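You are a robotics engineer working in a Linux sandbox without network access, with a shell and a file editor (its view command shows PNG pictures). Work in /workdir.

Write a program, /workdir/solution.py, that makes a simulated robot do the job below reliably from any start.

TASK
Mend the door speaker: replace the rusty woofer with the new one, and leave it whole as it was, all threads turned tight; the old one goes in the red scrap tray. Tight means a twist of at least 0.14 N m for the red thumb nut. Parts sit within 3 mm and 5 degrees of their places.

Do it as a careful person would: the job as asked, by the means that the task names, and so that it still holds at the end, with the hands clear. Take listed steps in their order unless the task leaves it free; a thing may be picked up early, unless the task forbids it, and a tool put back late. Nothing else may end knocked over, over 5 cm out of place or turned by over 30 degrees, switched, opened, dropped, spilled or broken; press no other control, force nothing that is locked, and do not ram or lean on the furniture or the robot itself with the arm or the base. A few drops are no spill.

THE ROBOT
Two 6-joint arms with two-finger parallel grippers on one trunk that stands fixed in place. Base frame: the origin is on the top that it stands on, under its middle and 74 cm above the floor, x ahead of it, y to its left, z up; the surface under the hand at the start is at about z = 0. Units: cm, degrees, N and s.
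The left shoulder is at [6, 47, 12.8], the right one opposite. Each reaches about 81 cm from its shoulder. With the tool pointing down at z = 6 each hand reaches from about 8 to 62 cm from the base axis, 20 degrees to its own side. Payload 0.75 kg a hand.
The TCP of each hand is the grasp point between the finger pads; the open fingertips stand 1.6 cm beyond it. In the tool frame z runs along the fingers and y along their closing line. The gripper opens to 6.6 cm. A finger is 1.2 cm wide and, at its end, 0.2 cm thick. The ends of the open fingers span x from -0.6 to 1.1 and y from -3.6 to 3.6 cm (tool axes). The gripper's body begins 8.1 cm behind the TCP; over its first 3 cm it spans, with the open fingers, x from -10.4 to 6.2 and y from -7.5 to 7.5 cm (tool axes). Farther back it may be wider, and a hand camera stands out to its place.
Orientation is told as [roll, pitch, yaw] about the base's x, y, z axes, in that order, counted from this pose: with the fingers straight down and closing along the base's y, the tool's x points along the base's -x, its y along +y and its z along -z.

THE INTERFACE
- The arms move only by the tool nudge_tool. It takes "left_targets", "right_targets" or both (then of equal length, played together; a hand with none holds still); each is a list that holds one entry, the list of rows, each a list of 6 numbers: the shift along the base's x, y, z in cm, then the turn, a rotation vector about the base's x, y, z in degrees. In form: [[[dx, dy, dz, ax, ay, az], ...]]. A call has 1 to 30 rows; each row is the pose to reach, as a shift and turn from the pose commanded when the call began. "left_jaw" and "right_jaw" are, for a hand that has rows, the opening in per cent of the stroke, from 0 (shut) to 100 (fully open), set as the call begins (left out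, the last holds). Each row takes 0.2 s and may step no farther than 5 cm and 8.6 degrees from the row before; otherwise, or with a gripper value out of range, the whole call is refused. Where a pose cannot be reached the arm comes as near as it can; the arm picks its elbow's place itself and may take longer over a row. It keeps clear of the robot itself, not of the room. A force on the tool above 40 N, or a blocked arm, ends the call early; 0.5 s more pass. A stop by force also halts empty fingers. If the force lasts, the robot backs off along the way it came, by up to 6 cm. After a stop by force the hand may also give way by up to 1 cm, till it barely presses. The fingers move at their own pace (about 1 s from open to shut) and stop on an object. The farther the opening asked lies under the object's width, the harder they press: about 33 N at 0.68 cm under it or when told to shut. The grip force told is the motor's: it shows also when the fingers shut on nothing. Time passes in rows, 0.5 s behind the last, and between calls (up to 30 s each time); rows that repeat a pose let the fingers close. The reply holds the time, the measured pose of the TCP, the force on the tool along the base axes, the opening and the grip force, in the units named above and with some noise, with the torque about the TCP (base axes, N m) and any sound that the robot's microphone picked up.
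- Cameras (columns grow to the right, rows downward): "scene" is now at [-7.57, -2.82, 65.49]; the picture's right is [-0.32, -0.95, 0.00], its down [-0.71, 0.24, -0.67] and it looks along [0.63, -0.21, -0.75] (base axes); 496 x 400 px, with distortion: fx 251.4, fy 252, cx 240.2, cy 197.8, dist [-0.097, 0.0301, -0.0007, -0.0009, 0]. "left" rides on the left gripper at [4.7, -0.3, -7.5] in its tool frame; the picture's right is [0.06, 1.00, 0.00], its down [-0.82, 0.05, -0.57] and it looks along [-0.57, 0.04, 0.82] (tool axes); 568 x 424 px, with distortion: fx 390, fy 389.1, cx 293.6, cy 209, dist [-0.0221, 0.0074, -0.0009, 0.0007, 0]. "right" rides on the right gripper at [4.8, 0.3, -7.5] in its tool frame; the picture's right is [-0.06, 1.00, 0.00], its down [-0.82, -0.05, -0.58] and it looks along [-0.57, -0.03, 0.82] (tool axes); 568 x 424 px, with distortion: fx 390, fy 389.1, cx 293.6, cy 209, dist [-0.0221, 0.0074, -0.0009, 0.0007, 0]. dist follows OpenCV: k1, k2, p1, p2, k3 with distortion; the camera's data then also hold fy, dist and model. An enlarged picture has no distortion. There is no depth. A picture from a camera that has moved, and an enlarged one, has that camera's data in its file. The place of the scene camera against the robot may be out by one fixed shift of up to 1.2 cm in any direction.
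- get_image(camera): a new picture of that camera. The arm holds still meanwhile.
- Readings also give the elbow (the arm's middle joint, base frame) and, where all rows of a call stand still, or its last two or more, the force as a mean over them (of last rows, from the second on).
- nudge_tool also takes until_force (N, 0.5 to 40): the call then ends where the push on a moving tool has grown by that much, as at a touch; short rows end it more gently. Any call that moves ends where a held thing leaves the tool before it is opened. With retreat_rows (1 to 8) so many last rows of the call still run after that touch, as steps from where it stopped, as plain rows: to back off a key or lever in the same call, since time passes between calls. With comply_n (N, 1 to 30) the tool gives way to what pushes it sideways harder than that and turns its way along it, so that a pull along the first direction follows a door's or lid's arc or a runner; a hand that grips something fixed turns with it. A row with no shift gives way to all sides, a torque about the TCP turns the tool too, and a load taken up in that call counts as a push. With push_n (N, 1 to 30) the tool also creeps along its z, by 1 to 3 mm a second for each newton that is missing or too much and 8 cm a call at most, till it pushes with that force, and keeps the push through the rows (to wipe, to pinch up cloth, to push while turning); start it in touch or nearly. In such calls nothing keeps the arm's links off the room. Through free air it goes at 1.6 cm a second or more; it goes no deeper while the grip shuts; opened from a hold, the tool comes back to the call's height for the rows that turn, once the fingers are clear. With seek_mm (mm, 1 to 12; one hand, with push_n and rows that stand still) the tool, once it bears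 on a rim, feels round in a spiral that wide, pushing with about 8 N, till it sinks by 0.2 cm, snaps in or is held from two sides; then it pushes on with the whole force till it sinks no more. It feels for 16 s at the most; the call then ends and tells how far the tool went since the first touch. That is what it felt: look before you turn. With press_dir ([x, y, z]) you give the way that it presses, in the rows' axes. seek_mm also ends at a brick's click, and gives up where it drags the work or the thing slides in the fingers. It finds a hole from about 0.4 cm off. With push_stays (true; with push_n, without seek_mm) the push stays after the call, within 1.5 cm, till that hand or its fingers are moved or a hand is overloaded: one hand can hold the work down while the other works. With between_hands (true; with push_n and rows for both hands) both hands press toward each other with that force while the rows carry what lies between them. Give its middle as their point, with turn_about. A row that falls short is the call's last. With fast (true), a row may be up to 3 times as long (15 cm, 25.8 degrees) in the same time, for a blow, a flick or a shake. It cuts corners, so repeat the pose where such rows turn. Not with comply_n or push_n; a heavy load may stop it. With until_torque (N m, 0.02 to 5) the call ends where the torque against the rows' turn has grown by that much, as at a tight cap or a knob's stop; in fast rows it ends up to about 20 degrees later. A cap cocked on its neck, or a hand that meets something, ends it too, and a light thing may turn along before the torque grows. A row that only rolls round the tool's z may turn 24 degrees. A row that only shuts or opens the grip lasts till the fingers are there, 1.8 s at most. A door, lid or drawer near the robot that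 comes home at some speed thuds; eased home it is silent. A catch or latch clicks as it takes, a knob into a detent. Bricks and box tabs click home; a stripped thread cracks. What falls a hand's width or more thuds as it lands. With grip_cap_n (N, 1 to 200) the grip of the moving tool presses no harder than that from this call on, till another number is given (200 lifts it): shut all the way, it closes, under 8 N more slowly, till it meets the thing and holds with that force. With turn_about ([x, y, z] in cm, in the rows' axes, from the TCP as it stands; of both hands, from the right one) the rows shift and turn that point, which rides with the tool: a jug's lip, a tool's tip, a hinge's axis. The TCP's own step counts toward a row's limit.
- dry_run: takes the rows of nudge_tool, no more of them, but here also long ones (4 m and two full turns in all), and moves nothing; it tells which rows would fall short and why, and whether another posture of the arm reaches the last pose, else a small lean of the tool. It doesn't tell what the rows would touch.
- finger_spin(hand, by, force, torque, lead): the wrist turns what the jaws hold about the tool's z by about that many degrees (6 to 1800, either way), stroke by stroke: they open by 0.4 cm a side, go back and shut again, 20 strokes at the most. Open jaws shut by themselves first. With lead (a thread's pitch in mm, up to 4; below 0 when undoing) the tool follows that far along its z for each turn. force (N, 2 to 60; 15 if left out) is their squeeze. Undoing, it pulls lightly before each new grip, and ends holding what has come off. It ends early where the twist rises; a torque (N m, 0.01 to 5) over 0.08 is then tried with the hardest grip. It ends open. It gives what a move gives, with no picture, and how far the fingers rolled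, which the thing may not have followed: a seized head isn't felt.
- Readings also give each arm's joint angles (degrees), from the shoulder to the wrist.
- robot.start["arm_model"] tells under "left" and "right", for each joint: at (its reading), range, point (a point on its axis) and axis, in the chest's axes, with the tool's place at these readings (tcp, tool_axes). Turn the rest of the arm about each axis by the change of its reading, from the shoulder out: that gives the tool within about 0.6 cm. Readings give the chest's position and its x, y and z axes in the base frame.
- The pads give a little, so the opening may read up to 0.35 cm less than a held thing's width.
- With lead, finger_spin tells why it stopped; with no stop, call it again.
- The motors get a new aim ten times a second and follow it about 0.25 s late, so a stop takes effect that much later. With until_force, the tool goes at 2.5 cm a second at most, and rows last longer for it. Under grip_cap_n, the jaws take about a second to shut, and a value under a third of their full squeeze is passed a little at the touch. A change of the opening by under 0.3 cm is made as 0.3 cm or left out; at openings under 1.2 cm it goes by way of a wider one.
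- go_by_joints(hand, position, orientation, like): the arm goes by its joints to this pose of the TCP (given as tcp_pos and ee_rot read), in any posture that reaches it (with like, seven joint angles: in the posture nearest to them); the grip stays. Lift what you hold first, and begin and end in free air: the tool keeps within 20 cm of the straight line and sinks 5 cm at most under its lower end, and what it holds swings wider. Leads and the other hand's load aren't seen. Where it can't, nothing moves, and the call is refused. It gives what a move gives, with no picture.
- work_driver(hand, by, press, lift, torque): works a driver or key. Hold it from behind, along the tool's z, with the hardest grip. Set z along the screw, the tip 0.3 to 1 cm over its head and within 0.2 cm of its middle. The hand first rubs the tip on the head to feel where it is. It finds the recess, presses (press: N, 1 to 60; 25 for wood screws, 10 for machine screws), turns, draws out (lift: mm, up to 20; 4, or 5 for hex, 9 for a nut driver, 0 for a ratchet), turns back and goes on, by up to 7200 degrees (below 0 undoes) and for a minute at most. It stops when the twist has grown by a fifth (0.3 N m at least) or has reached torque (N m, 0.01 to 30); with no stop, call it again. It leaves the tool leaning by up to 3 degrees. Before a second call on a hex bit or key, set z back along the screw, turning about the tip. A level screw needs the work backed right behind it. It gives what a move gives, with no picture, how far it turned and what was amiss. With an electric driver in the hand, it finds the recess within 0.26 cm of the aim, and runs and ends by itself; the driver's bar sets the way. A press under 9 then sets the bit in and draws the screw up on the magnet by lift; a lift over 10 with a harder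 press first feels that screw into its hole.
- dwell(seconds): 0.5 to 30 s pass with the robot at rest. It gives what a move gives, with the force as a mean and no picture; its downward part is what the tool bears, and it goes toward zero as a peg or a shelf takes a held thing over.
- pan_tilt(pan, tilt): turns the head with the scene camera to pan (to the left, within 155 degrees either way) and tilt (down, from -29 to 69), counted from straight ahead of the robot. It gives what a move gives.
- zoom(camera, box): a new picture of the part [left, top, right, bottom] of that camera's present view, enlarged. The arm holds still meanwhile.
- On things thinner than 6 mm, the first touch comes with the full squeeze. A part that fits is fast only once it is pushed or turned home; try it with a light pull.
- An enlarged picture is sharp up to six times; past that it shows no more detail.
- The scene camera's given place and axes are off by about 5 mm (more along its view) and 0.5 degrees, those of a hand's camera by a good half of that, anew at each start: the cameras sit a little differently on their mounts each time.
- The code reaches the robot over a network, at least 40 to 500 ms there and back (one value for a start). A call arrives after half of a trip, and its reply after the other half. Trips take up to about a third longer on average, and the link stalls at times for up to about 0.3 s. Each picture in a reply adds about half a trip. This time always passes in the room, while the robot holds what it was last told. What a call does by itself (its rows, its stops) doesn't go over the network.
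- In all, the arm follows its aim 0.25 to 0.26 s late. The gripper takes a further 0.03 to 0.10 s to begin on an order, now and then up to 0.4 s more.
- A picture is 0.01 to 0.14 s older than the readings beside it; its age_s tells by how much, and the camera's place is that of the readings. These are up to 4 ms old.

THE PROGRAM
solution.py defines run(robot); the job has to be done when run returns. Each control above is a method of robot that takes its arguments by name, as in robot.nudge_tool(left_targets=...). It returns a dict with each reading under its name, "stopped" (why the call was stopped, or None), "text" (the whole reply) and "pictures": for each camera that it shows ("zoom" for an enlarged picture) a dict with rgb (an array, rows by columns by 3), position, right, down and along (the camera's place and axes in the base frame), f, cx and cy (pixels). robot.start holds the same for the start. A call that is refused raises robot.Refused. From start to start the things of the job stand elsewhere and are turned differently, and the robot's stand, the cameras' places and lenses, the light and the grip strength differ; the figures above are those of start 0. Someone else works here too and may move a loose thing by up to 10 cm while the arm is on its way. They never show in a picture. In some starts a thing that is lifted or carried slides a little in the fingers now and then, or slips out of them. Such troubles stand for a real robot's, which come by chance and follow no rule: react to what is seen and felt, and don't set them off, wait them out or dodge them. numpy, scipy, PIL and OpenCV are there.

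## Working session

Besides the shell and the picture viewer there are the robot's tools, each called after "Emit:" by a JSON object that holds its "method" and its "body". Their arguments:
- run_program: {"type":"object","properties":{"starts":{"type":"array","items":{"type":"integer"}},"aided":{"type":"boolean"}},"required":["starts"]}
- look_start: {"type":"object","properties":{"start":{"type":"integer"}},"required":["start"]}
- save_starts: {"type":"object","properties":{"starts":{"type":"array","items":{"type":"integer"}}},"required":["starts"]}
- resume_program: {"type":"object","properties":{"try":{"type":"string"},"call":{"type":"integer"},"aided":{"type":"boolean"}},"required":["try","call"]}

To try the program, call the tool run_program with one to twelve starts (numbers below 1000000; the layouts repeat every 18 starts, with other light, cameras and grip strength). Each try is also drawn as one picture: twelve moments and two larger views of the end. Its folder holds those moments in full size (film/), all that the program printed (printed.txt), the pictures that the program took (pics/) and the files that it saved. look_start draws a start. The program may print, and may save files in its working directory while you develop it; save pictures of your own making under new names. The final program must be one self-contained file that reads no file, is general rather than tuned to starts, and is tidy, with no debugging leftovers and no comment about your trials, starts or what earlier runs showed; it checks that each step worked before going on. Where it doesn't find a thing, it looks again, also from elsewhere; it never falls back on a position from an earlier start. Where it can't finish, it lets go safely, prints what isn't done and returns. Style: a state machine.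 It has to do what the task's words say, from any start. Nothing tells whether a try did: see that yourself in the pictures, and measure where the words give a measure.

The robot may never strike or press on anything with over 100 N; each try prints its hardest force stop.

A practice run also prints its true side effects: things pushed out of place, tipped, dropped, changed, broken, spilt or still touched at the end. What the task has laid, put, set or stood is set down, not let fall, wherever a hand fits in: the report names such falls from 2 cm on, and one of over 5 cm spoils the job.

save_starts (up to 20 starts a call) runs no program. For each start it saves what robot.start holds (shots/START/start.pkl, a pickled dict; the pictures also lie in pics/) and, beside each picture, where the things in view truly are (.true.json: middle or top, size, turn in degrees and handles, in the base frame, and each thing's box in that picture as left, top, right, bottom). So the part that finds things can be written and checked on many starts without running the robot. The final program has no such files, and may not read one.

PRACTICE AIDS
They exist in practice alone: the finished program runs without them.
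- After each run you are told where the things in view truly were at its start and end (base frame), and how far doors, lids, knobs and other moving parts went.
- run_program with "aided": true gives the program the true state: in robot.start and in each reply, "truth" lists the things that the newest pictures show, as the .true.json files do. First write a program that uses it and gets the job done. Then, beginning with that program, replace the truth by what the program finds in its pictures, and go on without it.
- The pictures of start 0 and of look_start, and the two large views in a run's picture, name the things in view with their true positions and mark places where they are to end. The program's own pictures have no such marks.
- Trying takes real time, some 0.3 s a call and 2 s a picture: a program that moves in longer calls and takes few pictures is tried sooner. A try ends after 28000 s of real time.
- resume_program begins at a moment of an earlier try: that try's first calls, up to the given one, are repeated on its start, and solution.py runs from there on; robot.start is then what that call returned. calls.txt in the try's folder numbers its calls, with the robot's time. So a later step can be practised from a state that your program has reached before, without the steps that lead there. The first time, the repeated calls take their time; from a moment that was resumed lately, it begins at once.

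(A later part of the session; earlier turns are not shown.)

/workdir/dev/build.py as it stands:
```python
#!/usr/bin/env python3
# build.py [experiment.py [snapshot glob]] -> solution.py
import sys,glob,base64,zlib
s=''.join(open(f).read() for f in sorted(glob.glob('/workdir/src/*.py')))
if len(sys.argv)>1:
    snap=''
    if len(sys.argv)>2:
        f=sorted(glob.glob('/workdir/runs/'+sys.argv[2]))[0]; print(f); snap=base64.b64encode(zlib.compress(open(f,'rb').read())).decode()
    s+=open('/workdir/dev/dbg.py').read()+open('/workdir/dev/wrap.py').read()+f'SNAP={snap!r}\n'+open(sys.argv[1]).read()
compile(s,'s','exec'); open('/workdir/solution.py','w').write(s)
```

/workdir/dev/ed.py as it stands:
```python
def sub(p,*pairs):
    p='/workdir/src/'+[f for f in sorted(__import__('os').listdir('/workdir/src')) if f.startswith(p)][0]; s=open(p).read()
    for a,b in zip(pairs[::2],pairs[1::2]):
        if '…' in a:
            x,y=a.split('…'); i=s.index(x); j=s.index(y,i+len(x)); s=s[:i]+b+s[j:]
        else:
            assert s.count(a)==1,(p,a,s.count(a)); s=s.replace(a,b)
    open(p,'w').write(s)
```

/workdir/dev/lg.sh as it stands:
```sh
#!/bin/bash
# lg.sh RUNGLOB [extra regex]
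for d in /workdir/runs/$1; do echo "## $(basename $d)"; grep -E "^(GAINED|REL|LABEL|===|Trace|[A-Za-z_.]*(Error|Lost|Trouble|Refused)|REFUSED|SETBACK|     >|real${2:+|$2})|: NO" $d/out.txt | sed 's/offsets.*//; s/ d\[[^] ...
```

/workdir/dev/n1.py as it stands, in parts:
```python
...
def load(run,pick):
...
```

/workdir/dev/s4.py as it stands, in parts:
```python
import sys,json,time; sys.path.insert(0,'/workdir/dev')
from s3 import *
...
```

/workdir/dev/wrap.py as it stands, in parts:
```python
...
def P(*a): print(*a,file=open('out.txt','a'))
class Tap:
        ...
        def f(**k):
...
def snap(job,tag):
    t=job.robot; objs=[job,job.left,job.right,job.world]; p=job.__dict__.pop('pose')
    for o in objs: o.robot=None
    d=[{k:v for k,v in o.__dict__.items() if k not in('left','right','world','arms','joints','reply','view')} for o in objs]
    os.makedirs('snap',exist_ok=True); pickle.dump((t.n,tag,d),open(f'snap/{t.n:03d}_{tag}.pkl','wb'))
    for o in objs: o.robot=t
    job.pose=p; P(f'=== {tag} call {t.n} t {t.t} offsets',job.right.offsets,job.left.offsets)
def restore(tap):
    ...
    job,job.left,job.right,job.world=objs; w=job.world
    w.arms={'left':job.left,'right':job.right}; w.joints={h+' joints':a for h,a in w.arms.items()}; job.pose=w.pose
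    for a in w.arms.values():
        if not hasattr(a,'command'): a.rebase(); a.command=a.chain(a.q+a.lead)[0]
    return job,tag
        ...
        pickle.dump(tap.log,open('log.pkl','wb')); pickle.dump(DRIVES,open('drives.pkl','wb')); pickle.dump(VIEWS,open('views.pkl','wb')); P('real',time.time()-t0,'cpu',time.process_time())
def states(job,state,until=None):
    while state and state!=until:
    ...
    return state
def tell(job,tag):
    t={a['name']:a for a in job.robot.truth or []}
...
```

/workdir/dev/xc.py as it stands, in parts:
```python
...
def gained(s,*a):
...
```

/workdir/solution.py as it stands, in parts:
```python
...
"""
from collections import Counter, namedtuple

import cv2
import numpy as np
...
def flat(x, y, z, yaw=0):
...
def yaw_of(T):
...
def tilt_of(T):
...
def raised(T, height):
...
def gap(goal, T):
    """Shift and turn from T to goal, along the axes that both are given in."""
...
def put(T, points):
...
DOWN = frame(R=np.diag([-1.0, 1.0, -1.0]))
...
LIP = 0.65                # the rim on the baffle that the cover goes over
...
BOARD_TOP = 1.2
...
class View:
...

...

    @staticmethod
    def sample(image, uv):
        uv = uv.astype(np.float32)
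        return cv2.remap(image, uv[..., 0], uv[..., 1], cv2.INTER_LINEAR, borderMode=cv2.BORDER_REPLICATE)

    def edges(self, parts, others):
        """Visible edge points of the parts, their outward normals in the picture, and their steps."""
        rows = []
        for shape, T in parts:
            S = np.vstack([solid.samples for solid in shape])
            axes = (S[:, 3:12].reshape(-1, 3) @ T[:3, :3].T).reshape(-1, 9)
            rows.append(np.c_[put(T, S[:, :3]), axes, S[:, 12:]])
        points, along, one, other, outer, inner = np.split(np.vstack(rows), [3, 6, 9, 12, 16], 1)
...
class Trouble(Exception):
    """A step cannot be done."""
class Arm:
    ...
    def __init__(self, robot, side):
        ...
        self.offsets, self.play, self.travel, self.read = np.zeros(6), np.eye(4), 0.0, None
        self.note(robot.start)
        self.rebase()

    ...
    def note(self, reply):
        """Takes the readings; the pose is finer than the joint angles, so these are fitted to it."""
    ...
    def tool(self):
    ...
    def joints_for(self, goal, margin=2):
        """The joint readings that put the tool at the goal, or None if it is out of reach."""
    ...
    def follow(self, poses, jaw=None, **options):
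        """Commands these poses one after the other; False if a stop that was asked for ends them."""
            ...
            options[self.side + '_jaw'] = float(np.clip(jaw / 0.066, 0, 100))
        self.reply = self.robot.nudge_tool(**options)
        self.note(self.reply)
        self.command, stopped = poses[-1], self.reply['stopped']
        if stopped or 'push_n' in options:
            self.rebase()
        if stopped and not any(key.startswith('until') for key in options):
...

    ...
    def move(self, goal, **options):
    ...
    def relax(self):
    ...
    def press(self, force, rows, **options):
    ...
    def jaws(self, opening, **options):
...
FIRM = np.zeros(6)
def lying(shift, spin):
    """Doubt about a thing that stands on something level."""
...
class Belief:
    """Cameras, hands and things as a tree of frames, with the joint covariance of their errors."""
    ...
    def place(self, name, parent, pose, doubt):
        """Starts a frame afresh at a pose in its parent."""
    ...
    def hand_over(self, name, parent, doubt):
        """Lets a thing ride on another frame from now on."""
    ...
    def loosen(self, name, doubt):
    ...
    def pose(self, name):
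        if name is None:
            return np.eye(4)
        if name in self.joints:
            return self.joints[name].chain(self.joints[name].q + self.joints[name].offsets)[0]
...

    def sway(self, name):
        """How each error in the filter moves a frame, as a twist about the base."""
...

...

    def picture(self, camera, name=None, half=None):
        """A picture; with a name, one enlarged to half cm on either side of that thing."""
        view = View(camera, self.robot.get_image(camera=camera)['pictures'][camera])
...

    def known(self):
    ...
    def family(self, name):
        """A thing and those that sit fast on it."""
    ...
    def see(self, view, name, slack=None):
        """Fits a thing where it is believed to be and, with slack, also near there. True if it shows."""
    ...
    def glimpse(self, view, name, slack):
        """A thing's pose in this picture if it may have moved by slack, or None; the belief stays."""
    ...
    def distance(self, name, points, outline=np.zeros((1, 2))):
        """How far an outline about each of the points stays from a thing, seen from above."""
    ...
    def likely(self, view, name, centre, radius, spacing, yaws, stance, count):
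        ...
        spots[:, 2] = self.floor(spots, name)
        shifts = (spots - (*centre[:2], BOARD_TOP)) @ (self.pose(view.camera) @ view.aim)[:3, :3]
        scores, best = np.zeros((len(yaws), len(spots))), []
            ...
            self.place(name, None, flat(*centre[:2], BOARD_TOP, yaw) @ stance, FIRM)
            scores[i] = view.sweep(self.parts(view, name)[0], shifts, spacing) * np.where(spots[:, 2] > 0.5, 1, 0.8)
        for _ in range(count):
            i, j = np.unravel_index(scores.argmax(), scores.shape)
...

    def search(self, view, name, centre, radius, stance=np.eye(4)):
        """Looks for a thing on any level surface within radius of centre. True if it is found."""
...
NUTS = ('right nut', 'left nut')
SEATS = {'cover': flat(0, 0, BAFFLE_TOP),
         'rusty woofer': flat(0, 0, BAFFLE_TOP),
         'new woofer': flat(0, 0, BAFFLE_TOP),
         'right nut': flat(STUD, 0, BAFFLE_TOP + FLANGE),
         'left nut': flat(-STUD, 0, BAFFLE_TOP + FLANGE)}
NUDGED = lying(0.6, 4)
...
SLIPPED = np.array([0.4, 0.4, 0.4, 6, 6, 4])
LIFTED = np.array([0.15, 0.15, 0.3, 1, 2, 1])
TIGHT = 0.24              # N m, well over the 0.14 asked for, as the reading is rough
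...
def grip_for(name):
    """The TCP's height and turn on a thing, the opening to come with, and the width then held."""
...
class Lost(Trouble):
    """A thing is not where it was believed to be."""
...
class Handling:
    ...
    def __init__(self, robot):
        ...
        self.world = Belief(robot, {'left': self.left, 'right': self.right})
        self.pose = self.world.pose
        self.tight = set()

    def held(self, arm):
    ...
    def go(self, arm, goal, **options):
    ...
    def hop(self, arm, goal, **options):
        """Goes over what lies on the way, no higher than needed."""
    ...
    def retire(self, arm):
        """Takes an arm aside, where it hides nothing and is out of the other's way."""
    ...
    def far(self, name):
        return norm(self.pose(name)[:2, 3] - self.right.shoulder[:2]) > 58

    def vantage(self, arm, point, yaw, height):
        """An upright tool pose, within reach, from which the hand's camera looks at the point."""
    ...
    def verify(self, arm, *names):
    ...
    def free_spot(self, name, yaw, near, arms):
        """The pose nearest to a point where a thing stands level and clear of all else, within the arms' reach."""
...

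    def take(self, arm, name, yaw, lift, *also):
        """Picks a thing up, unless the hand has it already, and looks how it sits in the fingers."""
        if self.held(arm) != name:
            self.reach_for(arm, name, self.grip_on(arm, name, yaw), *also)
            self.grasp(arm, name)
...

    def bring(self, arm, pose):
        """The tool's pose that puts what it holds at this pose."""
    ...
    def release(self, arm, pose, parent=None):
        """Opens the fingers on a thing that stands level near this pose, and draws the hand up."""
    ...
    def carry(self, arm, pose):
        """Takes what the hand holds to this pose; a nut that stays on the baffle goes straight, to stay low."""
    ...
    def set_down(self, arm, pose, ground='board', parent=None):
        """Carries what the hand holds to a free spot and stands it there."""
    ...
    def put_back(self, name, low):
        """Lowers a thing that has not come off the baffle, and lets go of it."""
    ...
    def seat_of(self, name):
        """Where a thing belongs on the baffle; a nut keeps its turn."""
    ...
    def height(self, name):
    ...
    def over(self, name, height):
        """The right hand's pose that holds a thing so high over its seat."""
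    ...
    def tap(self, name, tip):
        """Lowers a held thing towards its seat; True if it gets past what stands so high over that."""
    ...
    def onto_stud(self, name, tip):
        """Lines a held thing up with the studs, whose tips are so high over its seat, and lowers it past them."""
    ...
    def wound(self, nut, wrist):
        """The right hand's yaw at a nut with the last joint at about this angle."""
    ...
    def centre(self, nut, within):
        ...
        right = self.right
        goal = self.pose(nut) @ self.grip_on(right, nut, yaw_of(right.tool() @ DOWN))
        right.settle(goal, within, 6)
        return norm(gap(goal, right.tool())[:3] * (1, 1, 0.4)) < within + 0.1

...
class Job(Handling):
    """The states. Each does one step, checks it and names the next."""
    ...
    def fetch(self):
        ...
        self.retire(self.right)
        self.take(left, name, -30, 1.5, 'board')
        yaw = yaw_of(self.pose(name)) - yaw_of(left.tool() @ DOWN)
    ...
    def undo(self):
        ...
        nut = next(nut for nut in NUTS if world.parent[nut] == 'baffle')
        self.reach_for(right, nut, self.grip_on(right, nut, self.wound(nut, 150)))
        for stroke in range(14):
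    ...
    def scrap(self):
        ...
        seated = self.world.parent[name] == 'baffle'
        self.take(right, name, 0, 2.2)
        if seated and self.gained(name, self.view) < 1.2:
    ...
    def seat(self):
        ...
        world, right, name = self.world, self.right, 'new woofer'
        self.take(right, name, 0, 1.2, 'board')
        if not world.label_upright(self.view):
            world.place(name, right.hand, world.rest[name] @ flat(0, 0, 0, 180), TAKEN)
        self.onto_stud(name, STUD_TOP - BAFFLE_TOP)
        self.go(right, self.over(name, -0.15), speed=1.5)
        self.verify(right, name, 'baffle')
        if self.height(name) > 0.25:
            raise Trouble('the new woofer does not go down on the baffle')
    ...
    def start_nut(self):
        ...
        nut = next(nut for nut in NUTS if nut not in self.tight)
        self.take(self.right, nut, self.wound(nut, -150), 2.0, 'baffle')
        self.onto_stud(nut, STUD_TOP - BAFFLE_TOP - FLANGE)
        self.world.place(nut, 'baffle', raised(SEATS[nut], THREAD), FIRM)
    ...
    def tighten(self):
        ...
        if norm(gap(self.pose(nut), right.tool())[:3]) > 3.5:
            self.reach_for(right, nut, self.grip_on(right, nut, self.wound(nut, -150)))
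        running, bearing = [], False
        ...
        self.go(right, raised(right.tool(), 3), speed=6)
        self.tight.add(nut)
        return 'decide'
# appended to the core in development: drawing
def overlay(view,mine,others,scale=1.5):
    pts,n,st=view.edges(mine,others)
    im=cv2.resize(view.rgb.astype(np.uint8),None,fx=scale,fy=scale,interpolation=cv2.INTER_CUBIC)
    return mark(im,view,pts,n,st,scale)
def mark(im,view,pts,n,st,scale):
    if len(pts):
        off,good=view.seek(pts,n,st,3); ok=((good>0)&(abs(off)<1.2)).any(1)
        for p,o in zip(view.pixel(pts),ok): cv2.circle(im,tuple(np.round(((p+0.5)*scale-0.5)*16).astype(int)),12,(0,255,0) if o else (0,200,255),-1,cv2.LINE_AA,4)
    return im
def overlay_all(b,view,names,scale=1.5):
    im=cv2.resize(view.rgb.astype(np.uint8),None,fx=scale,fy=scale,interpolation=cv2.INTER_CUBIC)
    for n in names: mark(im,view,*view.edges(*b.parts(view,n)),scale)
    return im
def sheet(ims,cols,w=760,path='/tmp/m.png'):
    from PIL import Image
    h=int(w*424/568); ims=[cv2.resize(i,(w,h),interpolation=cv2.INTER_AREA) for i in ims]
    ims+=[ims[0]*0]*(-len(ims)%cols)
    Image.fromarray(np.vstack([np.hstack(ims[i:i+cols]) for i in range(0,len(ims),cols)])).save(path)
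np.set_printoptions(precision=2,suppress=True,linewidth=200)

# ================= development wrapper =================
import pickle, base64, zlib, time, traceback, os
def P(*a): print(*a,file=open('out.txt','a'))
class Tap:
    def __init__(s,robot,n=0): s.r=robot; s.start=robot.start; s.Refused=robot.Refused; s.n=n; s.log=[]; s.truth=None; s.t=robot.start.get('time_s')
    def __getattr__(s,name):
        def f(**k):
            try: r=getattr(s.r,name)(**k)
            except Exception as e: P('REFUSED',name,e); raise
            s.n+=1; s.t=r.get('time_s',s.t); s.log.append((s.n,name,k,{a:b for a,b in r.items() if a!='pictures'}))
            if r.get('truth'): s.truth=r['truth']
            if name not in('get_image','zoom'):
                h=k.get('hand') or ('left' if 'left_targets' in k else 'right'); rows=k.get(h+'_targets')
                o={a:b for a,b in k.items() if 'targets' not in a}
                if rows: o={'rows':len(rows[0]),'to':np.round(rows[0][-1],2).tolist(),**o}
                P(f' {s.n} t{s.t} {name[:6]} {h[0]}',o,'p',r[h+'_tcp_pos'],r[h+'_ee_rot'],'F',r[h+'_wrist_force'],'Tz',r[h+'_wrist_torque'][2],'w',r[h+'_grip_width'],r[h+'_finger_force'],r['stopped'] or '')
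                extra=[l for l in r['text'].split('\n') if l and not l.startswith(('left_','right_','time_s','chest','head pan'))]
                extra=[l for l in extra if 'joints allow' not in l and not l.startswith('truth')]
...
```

```bash
cd /workdir; W=220 dev/lg.sh '027*' ' [0-9]+ t.*push_n' | sed "s/np.float64//g; s/'to': \[0.0, 0.0, 0.0, 0.0, 0.0, 0.0\], //; s/'press_dir': \[0, 0, -1\]//"
```

```text
## 027_start7
REL sunk [-1.2 -1.6 4.4] cover [ 0.08 0. 0.14 -0.23 -0.56 -0.08] [([33.7, -9.8, 8.2], -90.0, 0), ([33.8, -9.9, 3.5], -90.0, 0)]
 85 t164.3 nudge_ r {'rows': 10, 'push_n': 3, } p [33.51, -8.54, 11.71] [-1.0, 0.2, -89.1] F [1.4, 0.5, 5.3] Tz 0.0 w 1.33 32.9 
REL pressed 3 [1.4 0.5 5.3] cover [ 0.07 0.02 0.11 -0.23 -0.56 -0.08] [([33.8, -9.8, 8.2], -90.0, 0), ([33.8, -9.9, 3.5], -90.0, 0)]
 86 t167.1 nudge_ r {'rows': 10, 'push_n': 6, } p [33.52, -8.55, 11.69] [-0.9, 0.2, -89.1] F [2.4, 0.5, 7.1] Tz -0.02 w 1.33 32.9 
REL pressed 6 [2.4 0.5 7.1] cover [ 0.08 0.04 0.09 -0.13 -0.56 -0.08] [([33.8, -9.8, 8.2], -90.0, 0), ([33.8, -9.9, 3.5], -90.0, 0)]
 87 t169.8 nudge_ r {'rows': 10, 'push_n': 10, } p [33.52, -8.55, 11.68] [-0.8, 0.3, -89.2] F [4.0, 2.5, 18.6] Tz -0.01 w 1.33 33.0 
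REL pressed 10 [ 4. 2.5 18.6] cover [ 0.06 0.06 0.08 -0.03 -0.46 -0.17] [([33.8, -9.8, 8.2], -90.0, 0), ([33.8, -9.9, 3.5], -90.0, 0)]
 88 t172.6 nudge_ r {'rows': 10, 'push_n': 15, } p [33.53, -8.55, 11.68] [-0.8, 0.4, -89.2] F [0.9, -1.2, 16.5] Tz -0.01 w 1.33 33.0 
REL pressed 15 [ 0.9 -1.2 16.5] cover [ 0.05 0.06 0.08 -0.04 -0.36 -0.17] [([33.8, -9.8, 8.2], -90.0, 0), ([33.8, -9.9, 3.5], -90.0, 0)]
 89 t175.4 nudge_ r {'rows': 10, 'push_n': 20, } p [33.53, -8.62, 11.58] [-0.7, 0.5, -89.2] F [-0.9, -2.8, 20.3] Tz -0.02 w 1.33 32.9 
 > heard: snap
REL pressed 20 [-0.9 -2.8 20.3] cover [ 0.11 0.08 -0.03 0.06 -0.26 -0.16] [([33.8, -9.9, 8.1], -90.0, 0), ([33.8, -9.9, 3.5], -90.0, 0)]
 90 t178.1 nudge_ r {'rows': 10, 'push_n': 30, } p [33.54, -8.62, 11.57] [-0.2, 1.1, -89.2] F [-1.8, -5.6, 32.4] Tz 0.07 w 1.33 33.0 
REL pressed 30 [-1.8 -5.6 32.4] cover [ 0.02 0.15 -0.05 0.54 0.36 -0.14] [([33.8, -9.8, 8.1], -90.0, 0), ([33.8, -9.8, 3.5], -90.0, 0)]
REL seen cover [ 0.04 -0.11 0.18 -0.11 -0.54 -0.3 ] [([33.8, -9.8, 8.1], -90.0, 0), ([33.8, -9.8, 3.5], -90.0, 0)]
REL released cover [ 0.04 -0.11 -0. -0.01 0.04 -0.3 ] [([33.8, -9.8, 8.1], -90.0, 0), ([33.8, -9.8, 3.5], -90.0, 0)]
REL alone cover [ 0.01 -0.04 0. -0.01 0.04 0.11] [([33.8, -9.8, 8.1], -90.0, 0), ([33.8, -9.8, 3.5], -90.0, 0)]
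 119 t231.3 nudge_ l {'rows': 13, 'push_n': 20, , 'push_stays': True} p [34.99, 0.78, 5.47] [-2.2, 31.6, 90.7] F [1.7, 8.3, 24.5] Tz -0.15 w 0.0 25.2 
 > heard: pop
GAINED 1.77
REL sunk [ -7. -10.3 5. ] cover [ 0.01 0.06 0.19 -0.23 -0.41 -0.12] [([33.8, -9.9, 8.2], -90.0, 1), ([33.7, -9.9, 3.5], -90.0, 0)]
 139 t261.8 nudge_ r {'rows': 10, 'push_n': 30, } p [33.51, -8.74, 11.67] [-0.9, 0.6, -89.6] F [-3.7, -8.4, 31.6] Tz 0.01 w 1.33 33.0 
 > heard: snap
REL pressed 30 [-3.7 -8.4 31.6] cover [ 0.05 0.04 -0.03 0.35 0.21 -0.19] [([33.8, -9.9, 8.1], -90.0, 0), ([33.8, -9.9, 3.5], -90.0, 0)]
REL seen cover [ 0.02 0.06 -0.02 0.32 0.21 -0.08] [([33.8, -9.9, 8.1], -90.0, 0), ([33.8, -9.9, 3.5], -90.0, 0)]
REL released cover [ 0.02 0.06 -0. 0.02 0.1 -0.08] [([33.8, -9.9, 8.1], -90.0, 0), ([33.8, -9.9, 3.5], -90.0, 0)]
REL alone cover [0. 0.01 0. 0.02 0.1 0.06] [([33.8, -9.9, 8.1], -90.0, 0), ([33.8, -9.9, 3.5], -90.0, 0)]
 171 t318.4 nudge_ l {'rows': 13, 'push_n': 20, , 'push_stays': True} p [33.47, 1.13, 5.44] [0.2, 29.2, 90.2] F [-7.8, 18.4, 23.2] Tz -0.28 w 0.0 26.0 
 > heard: pop
GAINED 1.91
REL sunk [-2.7 -3.8 3.2] cover [ 0.07 -0.01 0.2 -0.28 -0.5 -0.08] [([33.8, -10.5, 8.2], -91.0, 1), ([33.8, -10.5, 3.5], -91.0, 0)]
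 190 t348.1 nudge_ r {'rows': 10, 'push_n': 20, } p [33.63, -9.24, 11.94] [-1.4, -0.2, -90.0] F [-1.7, -1.6, 21.4] Tz -0.11 w 1.33 32.8 
 > heard: snap
REL pressed 20 [-1.7 -1.6 21.4] cover [ 0.06 0.06 -0.01 -0.09 -0.19 -0.16] [([33.8, -10.5, 8.1], -91.0, 0), ([33.8, -10.5, 3.5], -91.0, 0)]
REL seen cover [ 0.05 0.05 -0.01 -0.05 -0.19 -0.12] [([33.8, -10.5, 8.1], -91.0, 0), ([33.8, -10.5, 3.5], -91.0, 0)]
REL released cover [ 0.05 0.05 -0. 0.02 0.18 -0.12] [([33.8, -10.5, 8.1], -91.0, 0), ([33.8, -10.5, 3.5], -91.0, 0)]
REL alone cover [0.01 0.01 0. 0.02 0.18 0.21] [([33.8, -10.5, 8.1], -91.0, 0), ([33.8, -10.5, 3.5], -91.0, 0)]
 223 t405.7 nudge_ l {'rows': 13, 'push_n': 20, , 'push_stays': True} p [35.35, 0.06, 5.48] [-2.7, 31.5, 89.3] F [1.6, 11.0, 24.7] Tz -0.08 w 0.0 25.3 
 > heard: pop
GAINED 1.94
=== end call 232 t 422.2 
real 291.96639704704285 cpu 8.597106484
```

```bash
cd /workdir && python3 - <<'EOF'
import pickle
L=pickle.load(open('/workdir/runs/027_start7/log.pkl','rb'))
for n,name,k,r in L:
    if 'heard' in r['text']: print(n,[ (a,b) for a,b in r.items() if not a.startswith(('left','right','truth','text','chest'))]); break
EOF
python3 - <<'EOF'
import sys; sys.path.insert(0,'/workdir/dev')
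from ed import sub
sub('e','''    def picture(self, camera, name=None, half=None):
        """A picture; with a name, one enlarged to half cm on either side of that thing."""''','''    def picture(self, camera, point=None, half=None):
        """A picture; with a point, one enlarged to half cm on either side of it."""''',
'''        if name is None:
            return view
        spot = put(inv(self.pose(camera)), self.pose(name)[:3, 3])''','''        if point is None:
            return view
        spot = put(inv(self.pose(camera)), point)''',
'''    def sway(self''','''    def where(self, name):
        return self.pose(name)[:3, 3]

    def sway(self''',
'''        shifts = (spots - (*centre[:2], BOARD_TOP)) @''','''        odds = np.where(spots[:, 2] > 0.5, 1, 0.8)
        for other in set(self.known()) - {'board', 'tray', 'baffle', *self.family(name)}:
            if self.where(other)[2] < 8:
                odds[self.distance(other, spots) < -0.3] = 0
        shifts = (spots - (*centre[:2], BOARD_TOP)) @''',
" * np.where(spots[:, 2] > 0.5, 1, 0.8)\n        for _"," * odds\n        for _")
sub('d','''        self.reply = self.robot.nudge_tool(**options)
        self.note(self.reply)
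        self.command, stopped = poses[-1], self.reply['stopped']
''','''        reply = self.robot.nudge_tool(**options)
        self.note(reply)
        self.command, stopped = poses[-1], reply['stopped']
        self.heard += ''.join(line for line in reply['text'].splitlines() if line.startswith('heard'))
''',"        self.note(robot.start)\n","        self.heard = ''\n        self.note(robot.start)\n")
sub('f',"LIFTED = np.array([0.15, 0.15, 0.3, 1, 2, 1])","LIFTED = np.array([0.4, 0.4, 0.3, 1, 2, 2])",
"        self.pose = self.world.pose\n","        self.pose, self.where = self.world.pose, self.world.where\n",
"    def check_hold(…    def go(",'''    def dropped(self, arm):
        """The thing that has just slipped out of a hand, if any."""
        name = self.held(arm)
        if name and (arm.width < grip_for(name).width - 0.9 or arm.squeeze < 5):
            self.world.hand_over(name, None, SLIPPED)
            return name
        return None

    def check_hold(self, arm):
        name = self.dropped(arm)
        if name:
            raise Lost(name)

''',
"norm(self.pose(name)[:2, 3] - self.right.shoulder[:2]) > 58","norm((self.where(name) - self.right.shoulder)[:2]) > 58",
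"    def glance(self)…    def free_spot",'''    def close_up(self, name, half):
        return self.world.picture('scene', self.where(name), half)

    def glance(self):
        """Keeps track of the big loose things, which someone else may move."""
        world, view = self.world, self.world.picture('scene')
        for name in ('baffle', 'tray', 'cover', 'new woofer', 'rusty woofer'):
            if world.parent[name] is None and world.glimpse(view, name, NUDGED) is None:
                world.search(self.close_up(name, 26), name, self.where(name), 11)

    def find(self, name, near, radius):
        """Looks for a thing round a point, then patch by patch over the table, from the head and from a free hand."""
        world = self.world
        if world.search(world.picture('scene', near, radius + 6), name, near, radius):
            return
        patches = put(self.pose('board'), [(x, y, 0) for x in range(-28, 29, 14) for y in (-20, -7, 7)])
        for spot in (near, *sorted(patches, key=lambda patch: norm(patch - near))):
            arm = self.right if spot[1] < 5 else self.left
            if world.search(world.picture('scene', spot, 16), name, spot, 10):
                return
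            if not self.held(self.right) and not self.held(self.left):
                self.hop(arm, self.vantage(arm, (*spot[:2], 2), self.bearing(arm, spot), 22))
                found = world.search(world.picture(arm.side), name, spot, 10)
                self.retire(arm)
                if found:
                    return
        raise Trouble(f'the {name} is not to be seen')

''',
"    def grip_on(self…    def reach_for",'''    @staticmethod
    def bearing(arm, point):
        """The yaw of an upright hand over a point with its last joint at zero."""
        return np.degrees(np.arctan2(point[1] - arm.shoulder[1], point[0] - arm.shoulder[0]))

    def grip_on(self, arm, name, wrist=0):
        """The tool's pose in a thing's frame: of the turns that suit it, the one with the last joint nearest to wrist."""
        grip = grip_for(name)
        off = self.bearing(arm, self.where(name)) - wrist - yaw_of(self.pose(name)) - grip.yaw
        return flat(0, 0, grip.height, grip.yaw + (off if name in NUTS else 180 * round(off / 180))) @ DOWN

''',
"def take(self, arm, name, yaw, lift, *also):","def take(self, arm, name, lift, *also, wrist=0):","self.grip_on(arm, name, yaw), *also)","self.grip_on(arm, name, wrist), *also)",
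"    def onto_stud(…    def centre(",'''    def compare(self, name):
        """Sees a held thing and the baffle in one picture; the cover hides the baffle from the hand."""
        view = self.close_up('baffle', 15) if name == 'cover' else self.world.picture('right')
        self.world.loosen('baffle', lying(0.05, 0.3))
        for thing, slack in ((name, SLIPPED), ('baffle', NUDGED)):
            if not self.world.see(view, thing, slack):
                raise Lost(thing)

    def lower_onto(self, name, tip):
        """Lines a held thing up with its seat and lowers it past the studs or lip, which stand so high over that."""
        self.carry(self.right, raised(self.seat_of(name), tip + 0.8))
        for _ in range(12):
            self.go(self.right, self.over(name, tip + 0.5), speed=2)
            self.compare(name)
            if self.tap(name, tip):
                self.compare(name)
                if self.height(name) < tip - 0.3 and tilt_of(inv(self.seat_of(name)) @ self.pose(name)) < 3:
                    return
        raise Trouble(f'the {name} does not go onto its seat')

''',
"        goal = self.pose(nut) @ self.grip_on(right, nut, yaw_of(right.tool() @ DOWN))\n","        goal = flat(*put(self.pose(nut), (0, 0, grip_for(nut).height)), yaw_of(right.tool() @ DOWN)) @ DOWN\n")
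sub('g',"        view, middle = …        for name in ('rusty woofer', *NUTS):",'''        world.see(self.close_up('board', 44), 'board')
        world.place('baffle', None, self.pose('board'), FIRM)
        world.place('cover', 'baffle', SEATS['cover'], FIRM)
        for name in ('baffle', 'tray', 'new woofer'):
            self.find(name, self.where('board'), 38)
        world.see(self.close_up('baffle', 17), 'baffle', NUDGED)
        world.search(self.close_up('new woofer', 12), 'new woofer', self.where('new woofer'), 1.3)
''',
"self.take(left, name, -30, 1.5, 'board')","self.take(left, name, 1.5, 'board')",
"        if self.gained('cover', world…    def undo(",'''        view = self.close_up('baffle', 17)
        if self.gained('cover', view) < LIP:
            self.put_back('cover', low)
        world.see(view, 'baffle', NUDGED)
        self.retire(left)
        return 'park_cover'

    def park_cover(self):
        right, baffle = self.right, self.pose('baffle')
        self.take(right, 'cover', 1.5)
        spot = self.free_spot('cover', yaw_of(baffle), put(baffle, (8, 0, 0)), (right,))
        if right.joints_for(self.bring(right, spot), 5) is None:
            spot = spot @ flat(0, 0, 0, 180)
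        self.set_down(right, spot)
        return 'decide'

''',
"self.grip_on(right, nut, self.wound(nut, 150))","self.grip_on(right, nut, 150)",
"self.grip_on(right, nut, self.wound(nut, -150))","self.grip_on(right, nut, -150)",
"self.take(right, name, 0, 2.2)","self.take(right, name, 2.2)",
"self.take(right, name, 0, 1.2, 'board')","self.take(right, name, 1.2, 'board')",
"self.take(self.right, nut, self.wound(nut, -150), 2.0, 'baffle')","self.take(self.right, nut, 2.0, 'baffle', wrist=-150)",
"self.onto_stud(name,","self.lower_onto(name,","self.onto_stud(nut,","self.lower_onto(nut,",
"        self.verify(right, name, 'baffle')\n        if self.height(name) > 0.25:","        self.compare(name)\n        if self.height(name) > 0.25:",
'''        self.tight.add(nut)
        return 'decide'
''','''        self.tight.add(nut)
        return 'decide'

    def close(self):
        """Sets the cover over the lip and presses it until it is heard to snap home."""
        right, name = self.right, 'cover'
        self.take(right, name, 1.5)
        right.heard = ''
        self.lower_onto(name, LIP)
        right.press(30, 12)
        if 'snap' not in right.heard:
            right.follow([raised(right.command, -0.2 * i) for i in range(1, 16)], until_force=9)
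        self.compare(name)
        home = 'snap' in right.heard and self.height(name) < 0.3
        self.release(right, self.seat_of(name), 'baffle' if home else None)
        if not home:
            raise Trouble('the cover does not snap home')
        return 'decide'

    def inspect(self):
        """With both hands clear, sees that the cover sits on the baffle and the rusty woofer lies in the tray."""
        world = self.world
        self.retire(self.right)
        self.retire(self.left)
        if not world.see(self.close_up('baffle', 17), 'baffle', NUDGED):
            raise Lost('baffle')
        if not world.see(self.close_up('tray', 15), 'tray', NUDGED):
            raise Lost('tray')
        return 'done'

    def recover(self):
        """After a setback: lets go of what is fast, draws back, and finds what has gone missing."""
        world = self.world
        for arm in (self.right, self.left):
            self.missing = self.dropped(arm) or self.missing
            if self.held(arm):
                self.go(arm, raised(arm.tool(), 1.0), speed=3)
            elif arm.tool()[2, 3] < 20:
                arm.relax()
                arm.jaws(arm.width + 1.2)
                arm.move(raised(arm.tool(), 4), speed=5)
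        for arm in (self.right, self.left):
            if not self.held(arm):
                self.retire(arm)
            elif self.held(arm) == self.missing:
                world.loosen(self.missing, 2 * SLIPPED)
                self.verify(arm, self.missing)
                self.missing = None
        if self.missing:
            self.find(self.missing, self.where(self.missing), 12)
        self.missing = None
        return 'decide'

    def give_up(self):
        """Stands down what the hands hold, takes them clear and tells what is left to do."""
        for arm in (self.right, self.left):
            with suppress(Trouble, self.robot.Refused):
                name = self.held(arm)
                if name:
                    spot = self.free_spot(name, yaw_of(self.pose(name)), self.where(name), (arm,))
                    self.carry(arm, raised(spot, 1.3))
                    self.go(arm, self.bring(arm, raised(spot, -0.2)), speed=2)
                    self.release(arm, spot)
            with suppress(Trouble, self.robot.Refused):
                arm.jaws(arm.width + 1.2)
                self.retire(arm)
        parent = self.world.parent
        mended = parent.get('new woofer') == 'baffle'
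        steps = {'rusty woofer in the tray': parent.get('rusty woofer') == 'tray',
                 'new woofer on the baffle': mended,
                 **{f'{nut} tight': nut in self.tight for nut in NUTS},
                 'cover back on': mended and parent.get('cover') == 'baffle'}
        print('Not done:', ', '.join(step for step, done in steps.items() if not done) or 'the last check')

    def work(self, state='survey'):
        setbacks = Counter()
        while state != 'done':
            try:
                state = getattr(self, state)()
            except (Trouble, self.robot.Refused) as trouble:
                print(f'Setback in {state}: {trouble}')
                setbacks[state] += 1
                if setbacks[state] > 4:
                    return self.give_up()
                self.missing = getattr(trouble, 'name', self.missing)
                state = 'survey' if state in ('survey', 'calibrate') else 'recover'
        return print('The speaker is mended.')


def run(robot):
    Job(robot).work()
''')
sub('a',"from collections import Counter, namedtuple\n","from collections import Counter, namedtuple\nfrom contextlib import suppress\n")
sub('f',"        self.tight = set()\n","        self.tight, self.missing, self.view = set(), None, None\n")
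s=open('/workdir/dev/wrap.py').read()
s=s.replace("p=job.__dict__.pop('pose')\n","\n").replace("'reply','view')","'reply','view','pose','where')").replace("job.pose=p; ","").replace("job.pose=w.pose\n","job.pose=w.pose; job.where=w.where\n    for o,k,v in ((job,'tight',set()),(job,'missing',None),(job.left,'heard',''),(job.right,'heard','')): o.__dict__.setdefault(k,v)\n    tag=tag.replace(' ','_')\n")
i=s.index('def states'); j=s.index('def tell')
s=s[:i]+'''class Until(BaseException): pass
UNTIL=[None]
def staged(name,f):
    def g(s):
        if name==UNTIL[0]: raise Until
        if name!='decide': snap(s,name)
        try: return f(s)
        except Exception as e: P('SETBACK',name,repr(e),'call',s.robot.n); raise
    return g
for _n in [n for n in vars(Job) if not n.startswith('_') and n not in('work','ledge')]: setattr(Job,_n,staged(_n,getattr(Job,_n)))
def states(job,state,until=None):
    UNTIL[0]=until
    try: job.work(state)
    except Until: pass
    UNTIL[0]=None
_search=Belief.search
def search_(s,view,name,*a,**k):
    ok=_search(s,view,name,*a,**k); P('SEARCH',TAP[0].n,view.camera,name,ok,gap(s.pose(name),np.eye(4)) if ok else ''); return ok
Belief.search=search_
'''+s[j:]
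open('/workdir/dev/wrap.py','w').write(s)
EOF
sed -i 's/REFUSED|SETBACK/REFUSED|SEARCH|SETBACK/' dev/lg.sh
sed -i 's/job.pose=w.pose/job.pose=w.pose; job.where=w.where/' dev/s3.py
(cat dev/xc.py; echo "def experiment(job,state): states(job,state)") > dev/x8.py; python3 dev/build.py dev/x8.py && python3 -m pyflakes solution.py 2>&1 | head; cat dev/s4.py
```

```text
89 [('stopped', None), ('time_s', 175.4), ('head pan, tilt', [-9.1, 52.2]), ('heard', 'snap')]
python3.13: No module named pyflakes
import sys,json,time; sys.path.insert(0,'/workdir/dev')
from s3 import *
_l=Belief.likely; L=[]
def lk(s,*a): r=_l(s,*a); L.append(r); return r
Belief.likely=lk
for n in map(int,sys.argv[1:]):
    rb=Fake(n); job=Job(rb); w=job.world; view=View('scene',rb.start['pictures']['scene']); view.aim=np.eye(4)
    tr={a['name']:a for a in json.load(open(f'/workdir/shots/{n}/pics/000_scene.true.json'))['things']}
    out=[]; t0=time.time()
    for name,key,c,rad in (('board','green work board',(33,-10),22),('baffle','speaker baffle',None,40),('tray','red scrap tray',None,40),('new woofer','new woofer',None,40)):
        if name=='baffle': w.place('baffle',None,w.pose('board'),FIRM); w.place('cover','baffle',SEATS['cover'],FIRM)
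        del L[:]; ok=w.search(view,name,c or w.pose('board')[:3,3],rad)
        if key not in tr: out.append(f'{name} notruth {ok}'); continue
        t=np.array(tr[key]['centre'][:2]); rank=[i for i,p in enumerate(L[0]) if norm(p[1][:2]-t)<3.5]
        fine=[(l[0][0],norm(l[0][1][:2]-t)<3.5) for l in L[1:]]
        e=(w.pose(name)[:2,3]-t).round(1) if ok else None; dy=round((yaw_of(w.pose(name))-tr[key]['yaw']+45)%90-45) if ok else None
        out.append(f"{name[:5]} {e} {dy} r{rank[:1]} {max([s for s,k in fine if k]+[0]):.2f}/{max([s for s,k in fine if not k]+[0]):.2f}")
        if not ok and name=='board': break
    print(n,' | '.join(out),round(time.time()-t0))
```

```bash
cd /workdir && python3 - <<'EOF'
import sys; sys.path.insert(0,'/workdir/dev')
from ed import sub
sub('d',"self.heard += ''.join(line for line in reply['text'].splitlines() if line.startswith('heard'))","self.heard += reply.get('heard') or ''")
sub('e',"        for other in set(self.known()) - {'board', 'tray', 'baffle', *self.family(name)}:…        shifts =","""        for other in self.known() if name in SMALL else ():
            if other != name and other in (*SMALL, 'cover') and self.where(other)[2] < 8:
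                odds[self.distance(other, spots) < -0.3] = 0
""")
sub('b',"CORNERS = {","SMALL = ('rusty woofer', 'new woofer', 'right nut', 'left nut')\nCORNERS = {")
EOF
cat dev/core.py; python3 dev/s4.py 0 3 5 8 11 2>&1 | cut -c1-200; python3 dev/build.py dev/x8.py
```

```text
import glob
exec(compile(''.join(open(f).read() for f in sorted(glob.glob('/workdir/src/*.py')))+open('/workdir/dev/dbg.py').read(),'/tmp/core_all.py','exec'))
open('/tmp/core_all.py','w').write(''.join(open(f).read() for f in sorted(glob.glob('/workdir/src/*.py')))+open('/workdir/dev/dbg.py').read())
0 board [ 1.2 -1.3] 0 r[1] 0.33/0.34 | baffl [ 1.1 -1. ] 0 r[0] 0.49/0.35 | tray [ 0.6 -1.2] 0 r[0] 0.96/0.44 | new w [ 0.7 -1.1] 0 r[0] 0.62/0.51 8
3 board [ 0.5 -0.2] 0 r[0] 0.32/0.31 | baffl [ 0.4 -0.7] 0 r[0] 0.50/0.39 | tray [ 1.6 -0.9] 0 r[0] 0.96/0.40 | new w [ 1.2 -0.4] 0 r[0] 0.60/0.50 7
5 board [0.1 0.8] 0 r[1] 0.32/0.33 | baffl [-0.1  0.7] 0 r[1] 0.50/0.39 | tray [0.1 0.6] 0 r[0] 0.96/0.40 | new w [-0.2  0.7] 1 r[4] 0.55/0.50 8
8 board [-0.5  1. ] 0 r[0] 0.26/0.29 | baffl [-0.5  0.9] 0 r[1] 0.50/0.38 | tray [-0.3  0.7] 0 r[0] 0.95/0.42 | new w [-0.5  0.7] 0 r[10] 0.48/0.51 8
11 board [-0.4  1.3] 0 r[1] 0.30/0.31 | baffl [-0.4  0.7] 0 r[0] 0.51/0.39 | tray [-1.4  0.6] 0 r[0] 0.98/0.42 | new w [-1.   0.9] -1 r[3] 0.56/0.51 8
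```

Emit:
{"method": "run_program", "body": {"starts": [1,2,3], "aided": true}}

```text
start 1: the program ran to its end; ended at 830 s after 490 calls; force stops 0; side effects: none; picture: runs/028_start1/film.png
truly, at the start (base frame, cm): new woofer middle [32.2, 9.3, 3.6], turned -44.0 degrees; grey splash cover middle [28.8, -14.8, 8.1], turned -90.0 degrees; scrap top [32.8, -39.1, 1.6], turned -90.0 degrees; speaker baffle middle [28.8, -14.8, 3.5], turned -90.0 degrees; green work board middle [30.8, -14.8, 0.6], turned -90.0 degrees; speaker leaflet middle [57.2, -8.3, 13.3], turned -89.0 degrees; red scrap tray middle [32.8, -39.1, 2.6], turned -90.0 degrees; green work shorts middle [28.2, 33.1, 3.4], its own corners (two of the hem, then the upper outer ends) [[27.2, 28.5, 0.1], [40.1, 29.4, 0.1], [40.0, 39.8, 0.5], [25.2, 42.4, 0.2]], the middle of its top edge [35.8, 35.1, 0.1], 18% lying open
truly, at the end (base frame, cm): new woofer middle [28.3, -15.3, 6.7], turned -91.0 degrees; grey splash cover middle [28.3, -15.3, 8.1], turned -91.0 degrees; rusty woofer middle [32.9, -39.2, 4.0], turned -91.0 degrees; scrap top [32.8, -39.1, 1.6], turned -90.0 degrees; green work shorts middle [28.2, 33.1, 3.4], its own corners (two of the hem, then the upper outer ends) [[27.2, 28.5, 0.1], [40.1, 29.4, 0.1], [40.0, 39.8, 0.5], [25.2, 42.4, 0.2]], the middle of its top edge [35.8, 35.1, 0.1], 18% lying open; red scrap tray middle [32.8, -39.1, 2.6], turned -90.0 degrees; speaker baffle middle [28.3, -15.3, 3.5], turned -91.0 degrees; green work board middle [30.8, -14.8, 0.6], turned -90.0 degrees
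The speaker is mended.

start 2: the program ran to its end; ended at 59 s after 39 calls; force stops 0; side effects: none; picture: runs/028_start2/film.png
truly, at the start (base frame, cm): new woofer middle [37.7, 5.8, 3.6], turned 78.0 degrees; grey splash cover middle [33.8, -14.8, 8.1], turned -90.0 degrees; scrap top [37.8, -39.1, 1.6], turned -90.0 degrees; speaker baffle middle [33.8, -14.8, 3.5], turned -90.0 degrees; red scrap tray middle [37.8, -39.1, 2.6], turned -90.0 degrees; green work board middle [35.8, -14.8, 0.6], turned -90.0 degrees; green work shorts middle [33.2, 33.1, 3.4], its own corners (two of the hem, then the upper outer ends) [[32.2, 28.5, 0.1], [45.1, 29.4, 0.1], [45.0, 39.8, 0.5], [30.2, 42.4, 0.2]], the middle of its top edge [40.8, 35.1, 0.1], 18% lying open; speaker leaflet middle [62.8, -14.5, 13.3], turned -92.0 degrees
truly, at the end (base frame, cm): new woofer middle [37.7, 5.8, 3.6], turned 78.0 degrees; grey splash cover middle [33.8, -14.8, 8.1], turned -90.0 degrees; scrap top [37.8, -39.1, 1.6], turned -90.0 degrees; red scrap tray middle [37.8, -39.1, 2.6], turned -90.0 degrees; speaker baffle middle [33.8, -14.8, 3.5], turned -90.0 degrees; green work board middle [35.8, -14.8, 0.6], turned -90.0 degrees; green work shorts middle [33.2, 33.1, 3.4], its own corners (two of the hem, then the upper outer ends) [[32.2, 28.5, 0.1], [45.1, 29.4, 0.1], [45.0, 39.8, 0.5], [30.2, 42.4, 0.2]], the middle of its top edge [40.8, 35.1, 0.1], 18% lying open; speaker leaflet middle [62.8, -14.5, 13.3], turned -92.0 degrees
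Setback in survey: stopped in row 28 (left hand): the arm was blocked; the commanded pose is now the measured one
Setback in calibrate: row 1 steps farther than a row can; nothing moved
Setback in survey: row 1 steps farther than a row can; nothing moved
Setback in survey: row 1 steps farther than a row can; nothing moved
Setback in survey: row 1 steps farther than a row can; nothing moved
Setback in survey: row 1 steps farther than a row can; nothing moved
Not done: rusty woofer in the tray, new woofer on the baffle, right nut tight, left nut tight, cover back on

start 3: the program ran to its end; ended at 786 s after 505 calls; force stops 1, the hardest at 40 N; side effects: none; picture: runs/028_start3/film.png
truly, at the start (base frame, cm): new woofer middle [33.6, 11.7, 3.6], turned -26.0 degrees; grey splash cover middle [33.8, -14.8, 8.1], turned -90.0 degrees; scrap top [37.8, -39.1, 1.6], turned -90.0 degrees; red scrap tray middle [37.8, -39.1, 2.6], turned -90.0 degrees; green work shorts middle [33.2, 33.1, 3.4], its own corners (two of the hem, then the upper outer ends) [[32.2, 28.5, 0.1], [45.1, 29.4, 0.1], [45.0, 39.8, 0.5], [30.2, 42.4, 0.2]], the middle of its top edge [40.8, 35.1, 0.1], 18% lying open; speaker baffle middle [33.8, -14.8, 3.5], turned -90.0 degrees; green work board middle [35.8, -14.8, 0.6], turned -90.0 degrees; speaker leaflet middle [62.8, -13.8, 13.3], turned -90.0 degrees
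truly, at the end (base frame, cm): new woofer middle [33.2, -15.3, 6.7], turned -91.0 degrees; grey splash cover middle [33.1, -15.3, 8.1], turned -91.0 degrees; rusty woofer middle [38.0, -39.1, 4.0], turned -91.0 degrees; scrap top [37.8, -39.1, 1.6], turned -90.0 degrees; green work shorts middle [33.2, 33.1, 3.4], its own corners (two of the hem, then the upper outer ends) [[32.2, 28.5, 0.1], [45.1, 29.4, 0.1], [45.0, 39.8, 0.5], [30.2, 42.4, 0.2]], the middle of its top edge [40.8, 35.1, 0.1], 18% lying open; red scrap tray middle [37.8, -39.1, 2.6], turned -90.0 degrees; speaker baffle middle [33.1, -15.3, 3.5], turned -91.0 degrees; green work board middle [35.8, -14.8, 0.6], turned -90.0 degrees
Setback in close: stopped in row 1 (right hand): the force on the tool passed its limit at 40 N (the readings are from after the stop); the commanded pose is now the measured one
The speaker is mended.
```

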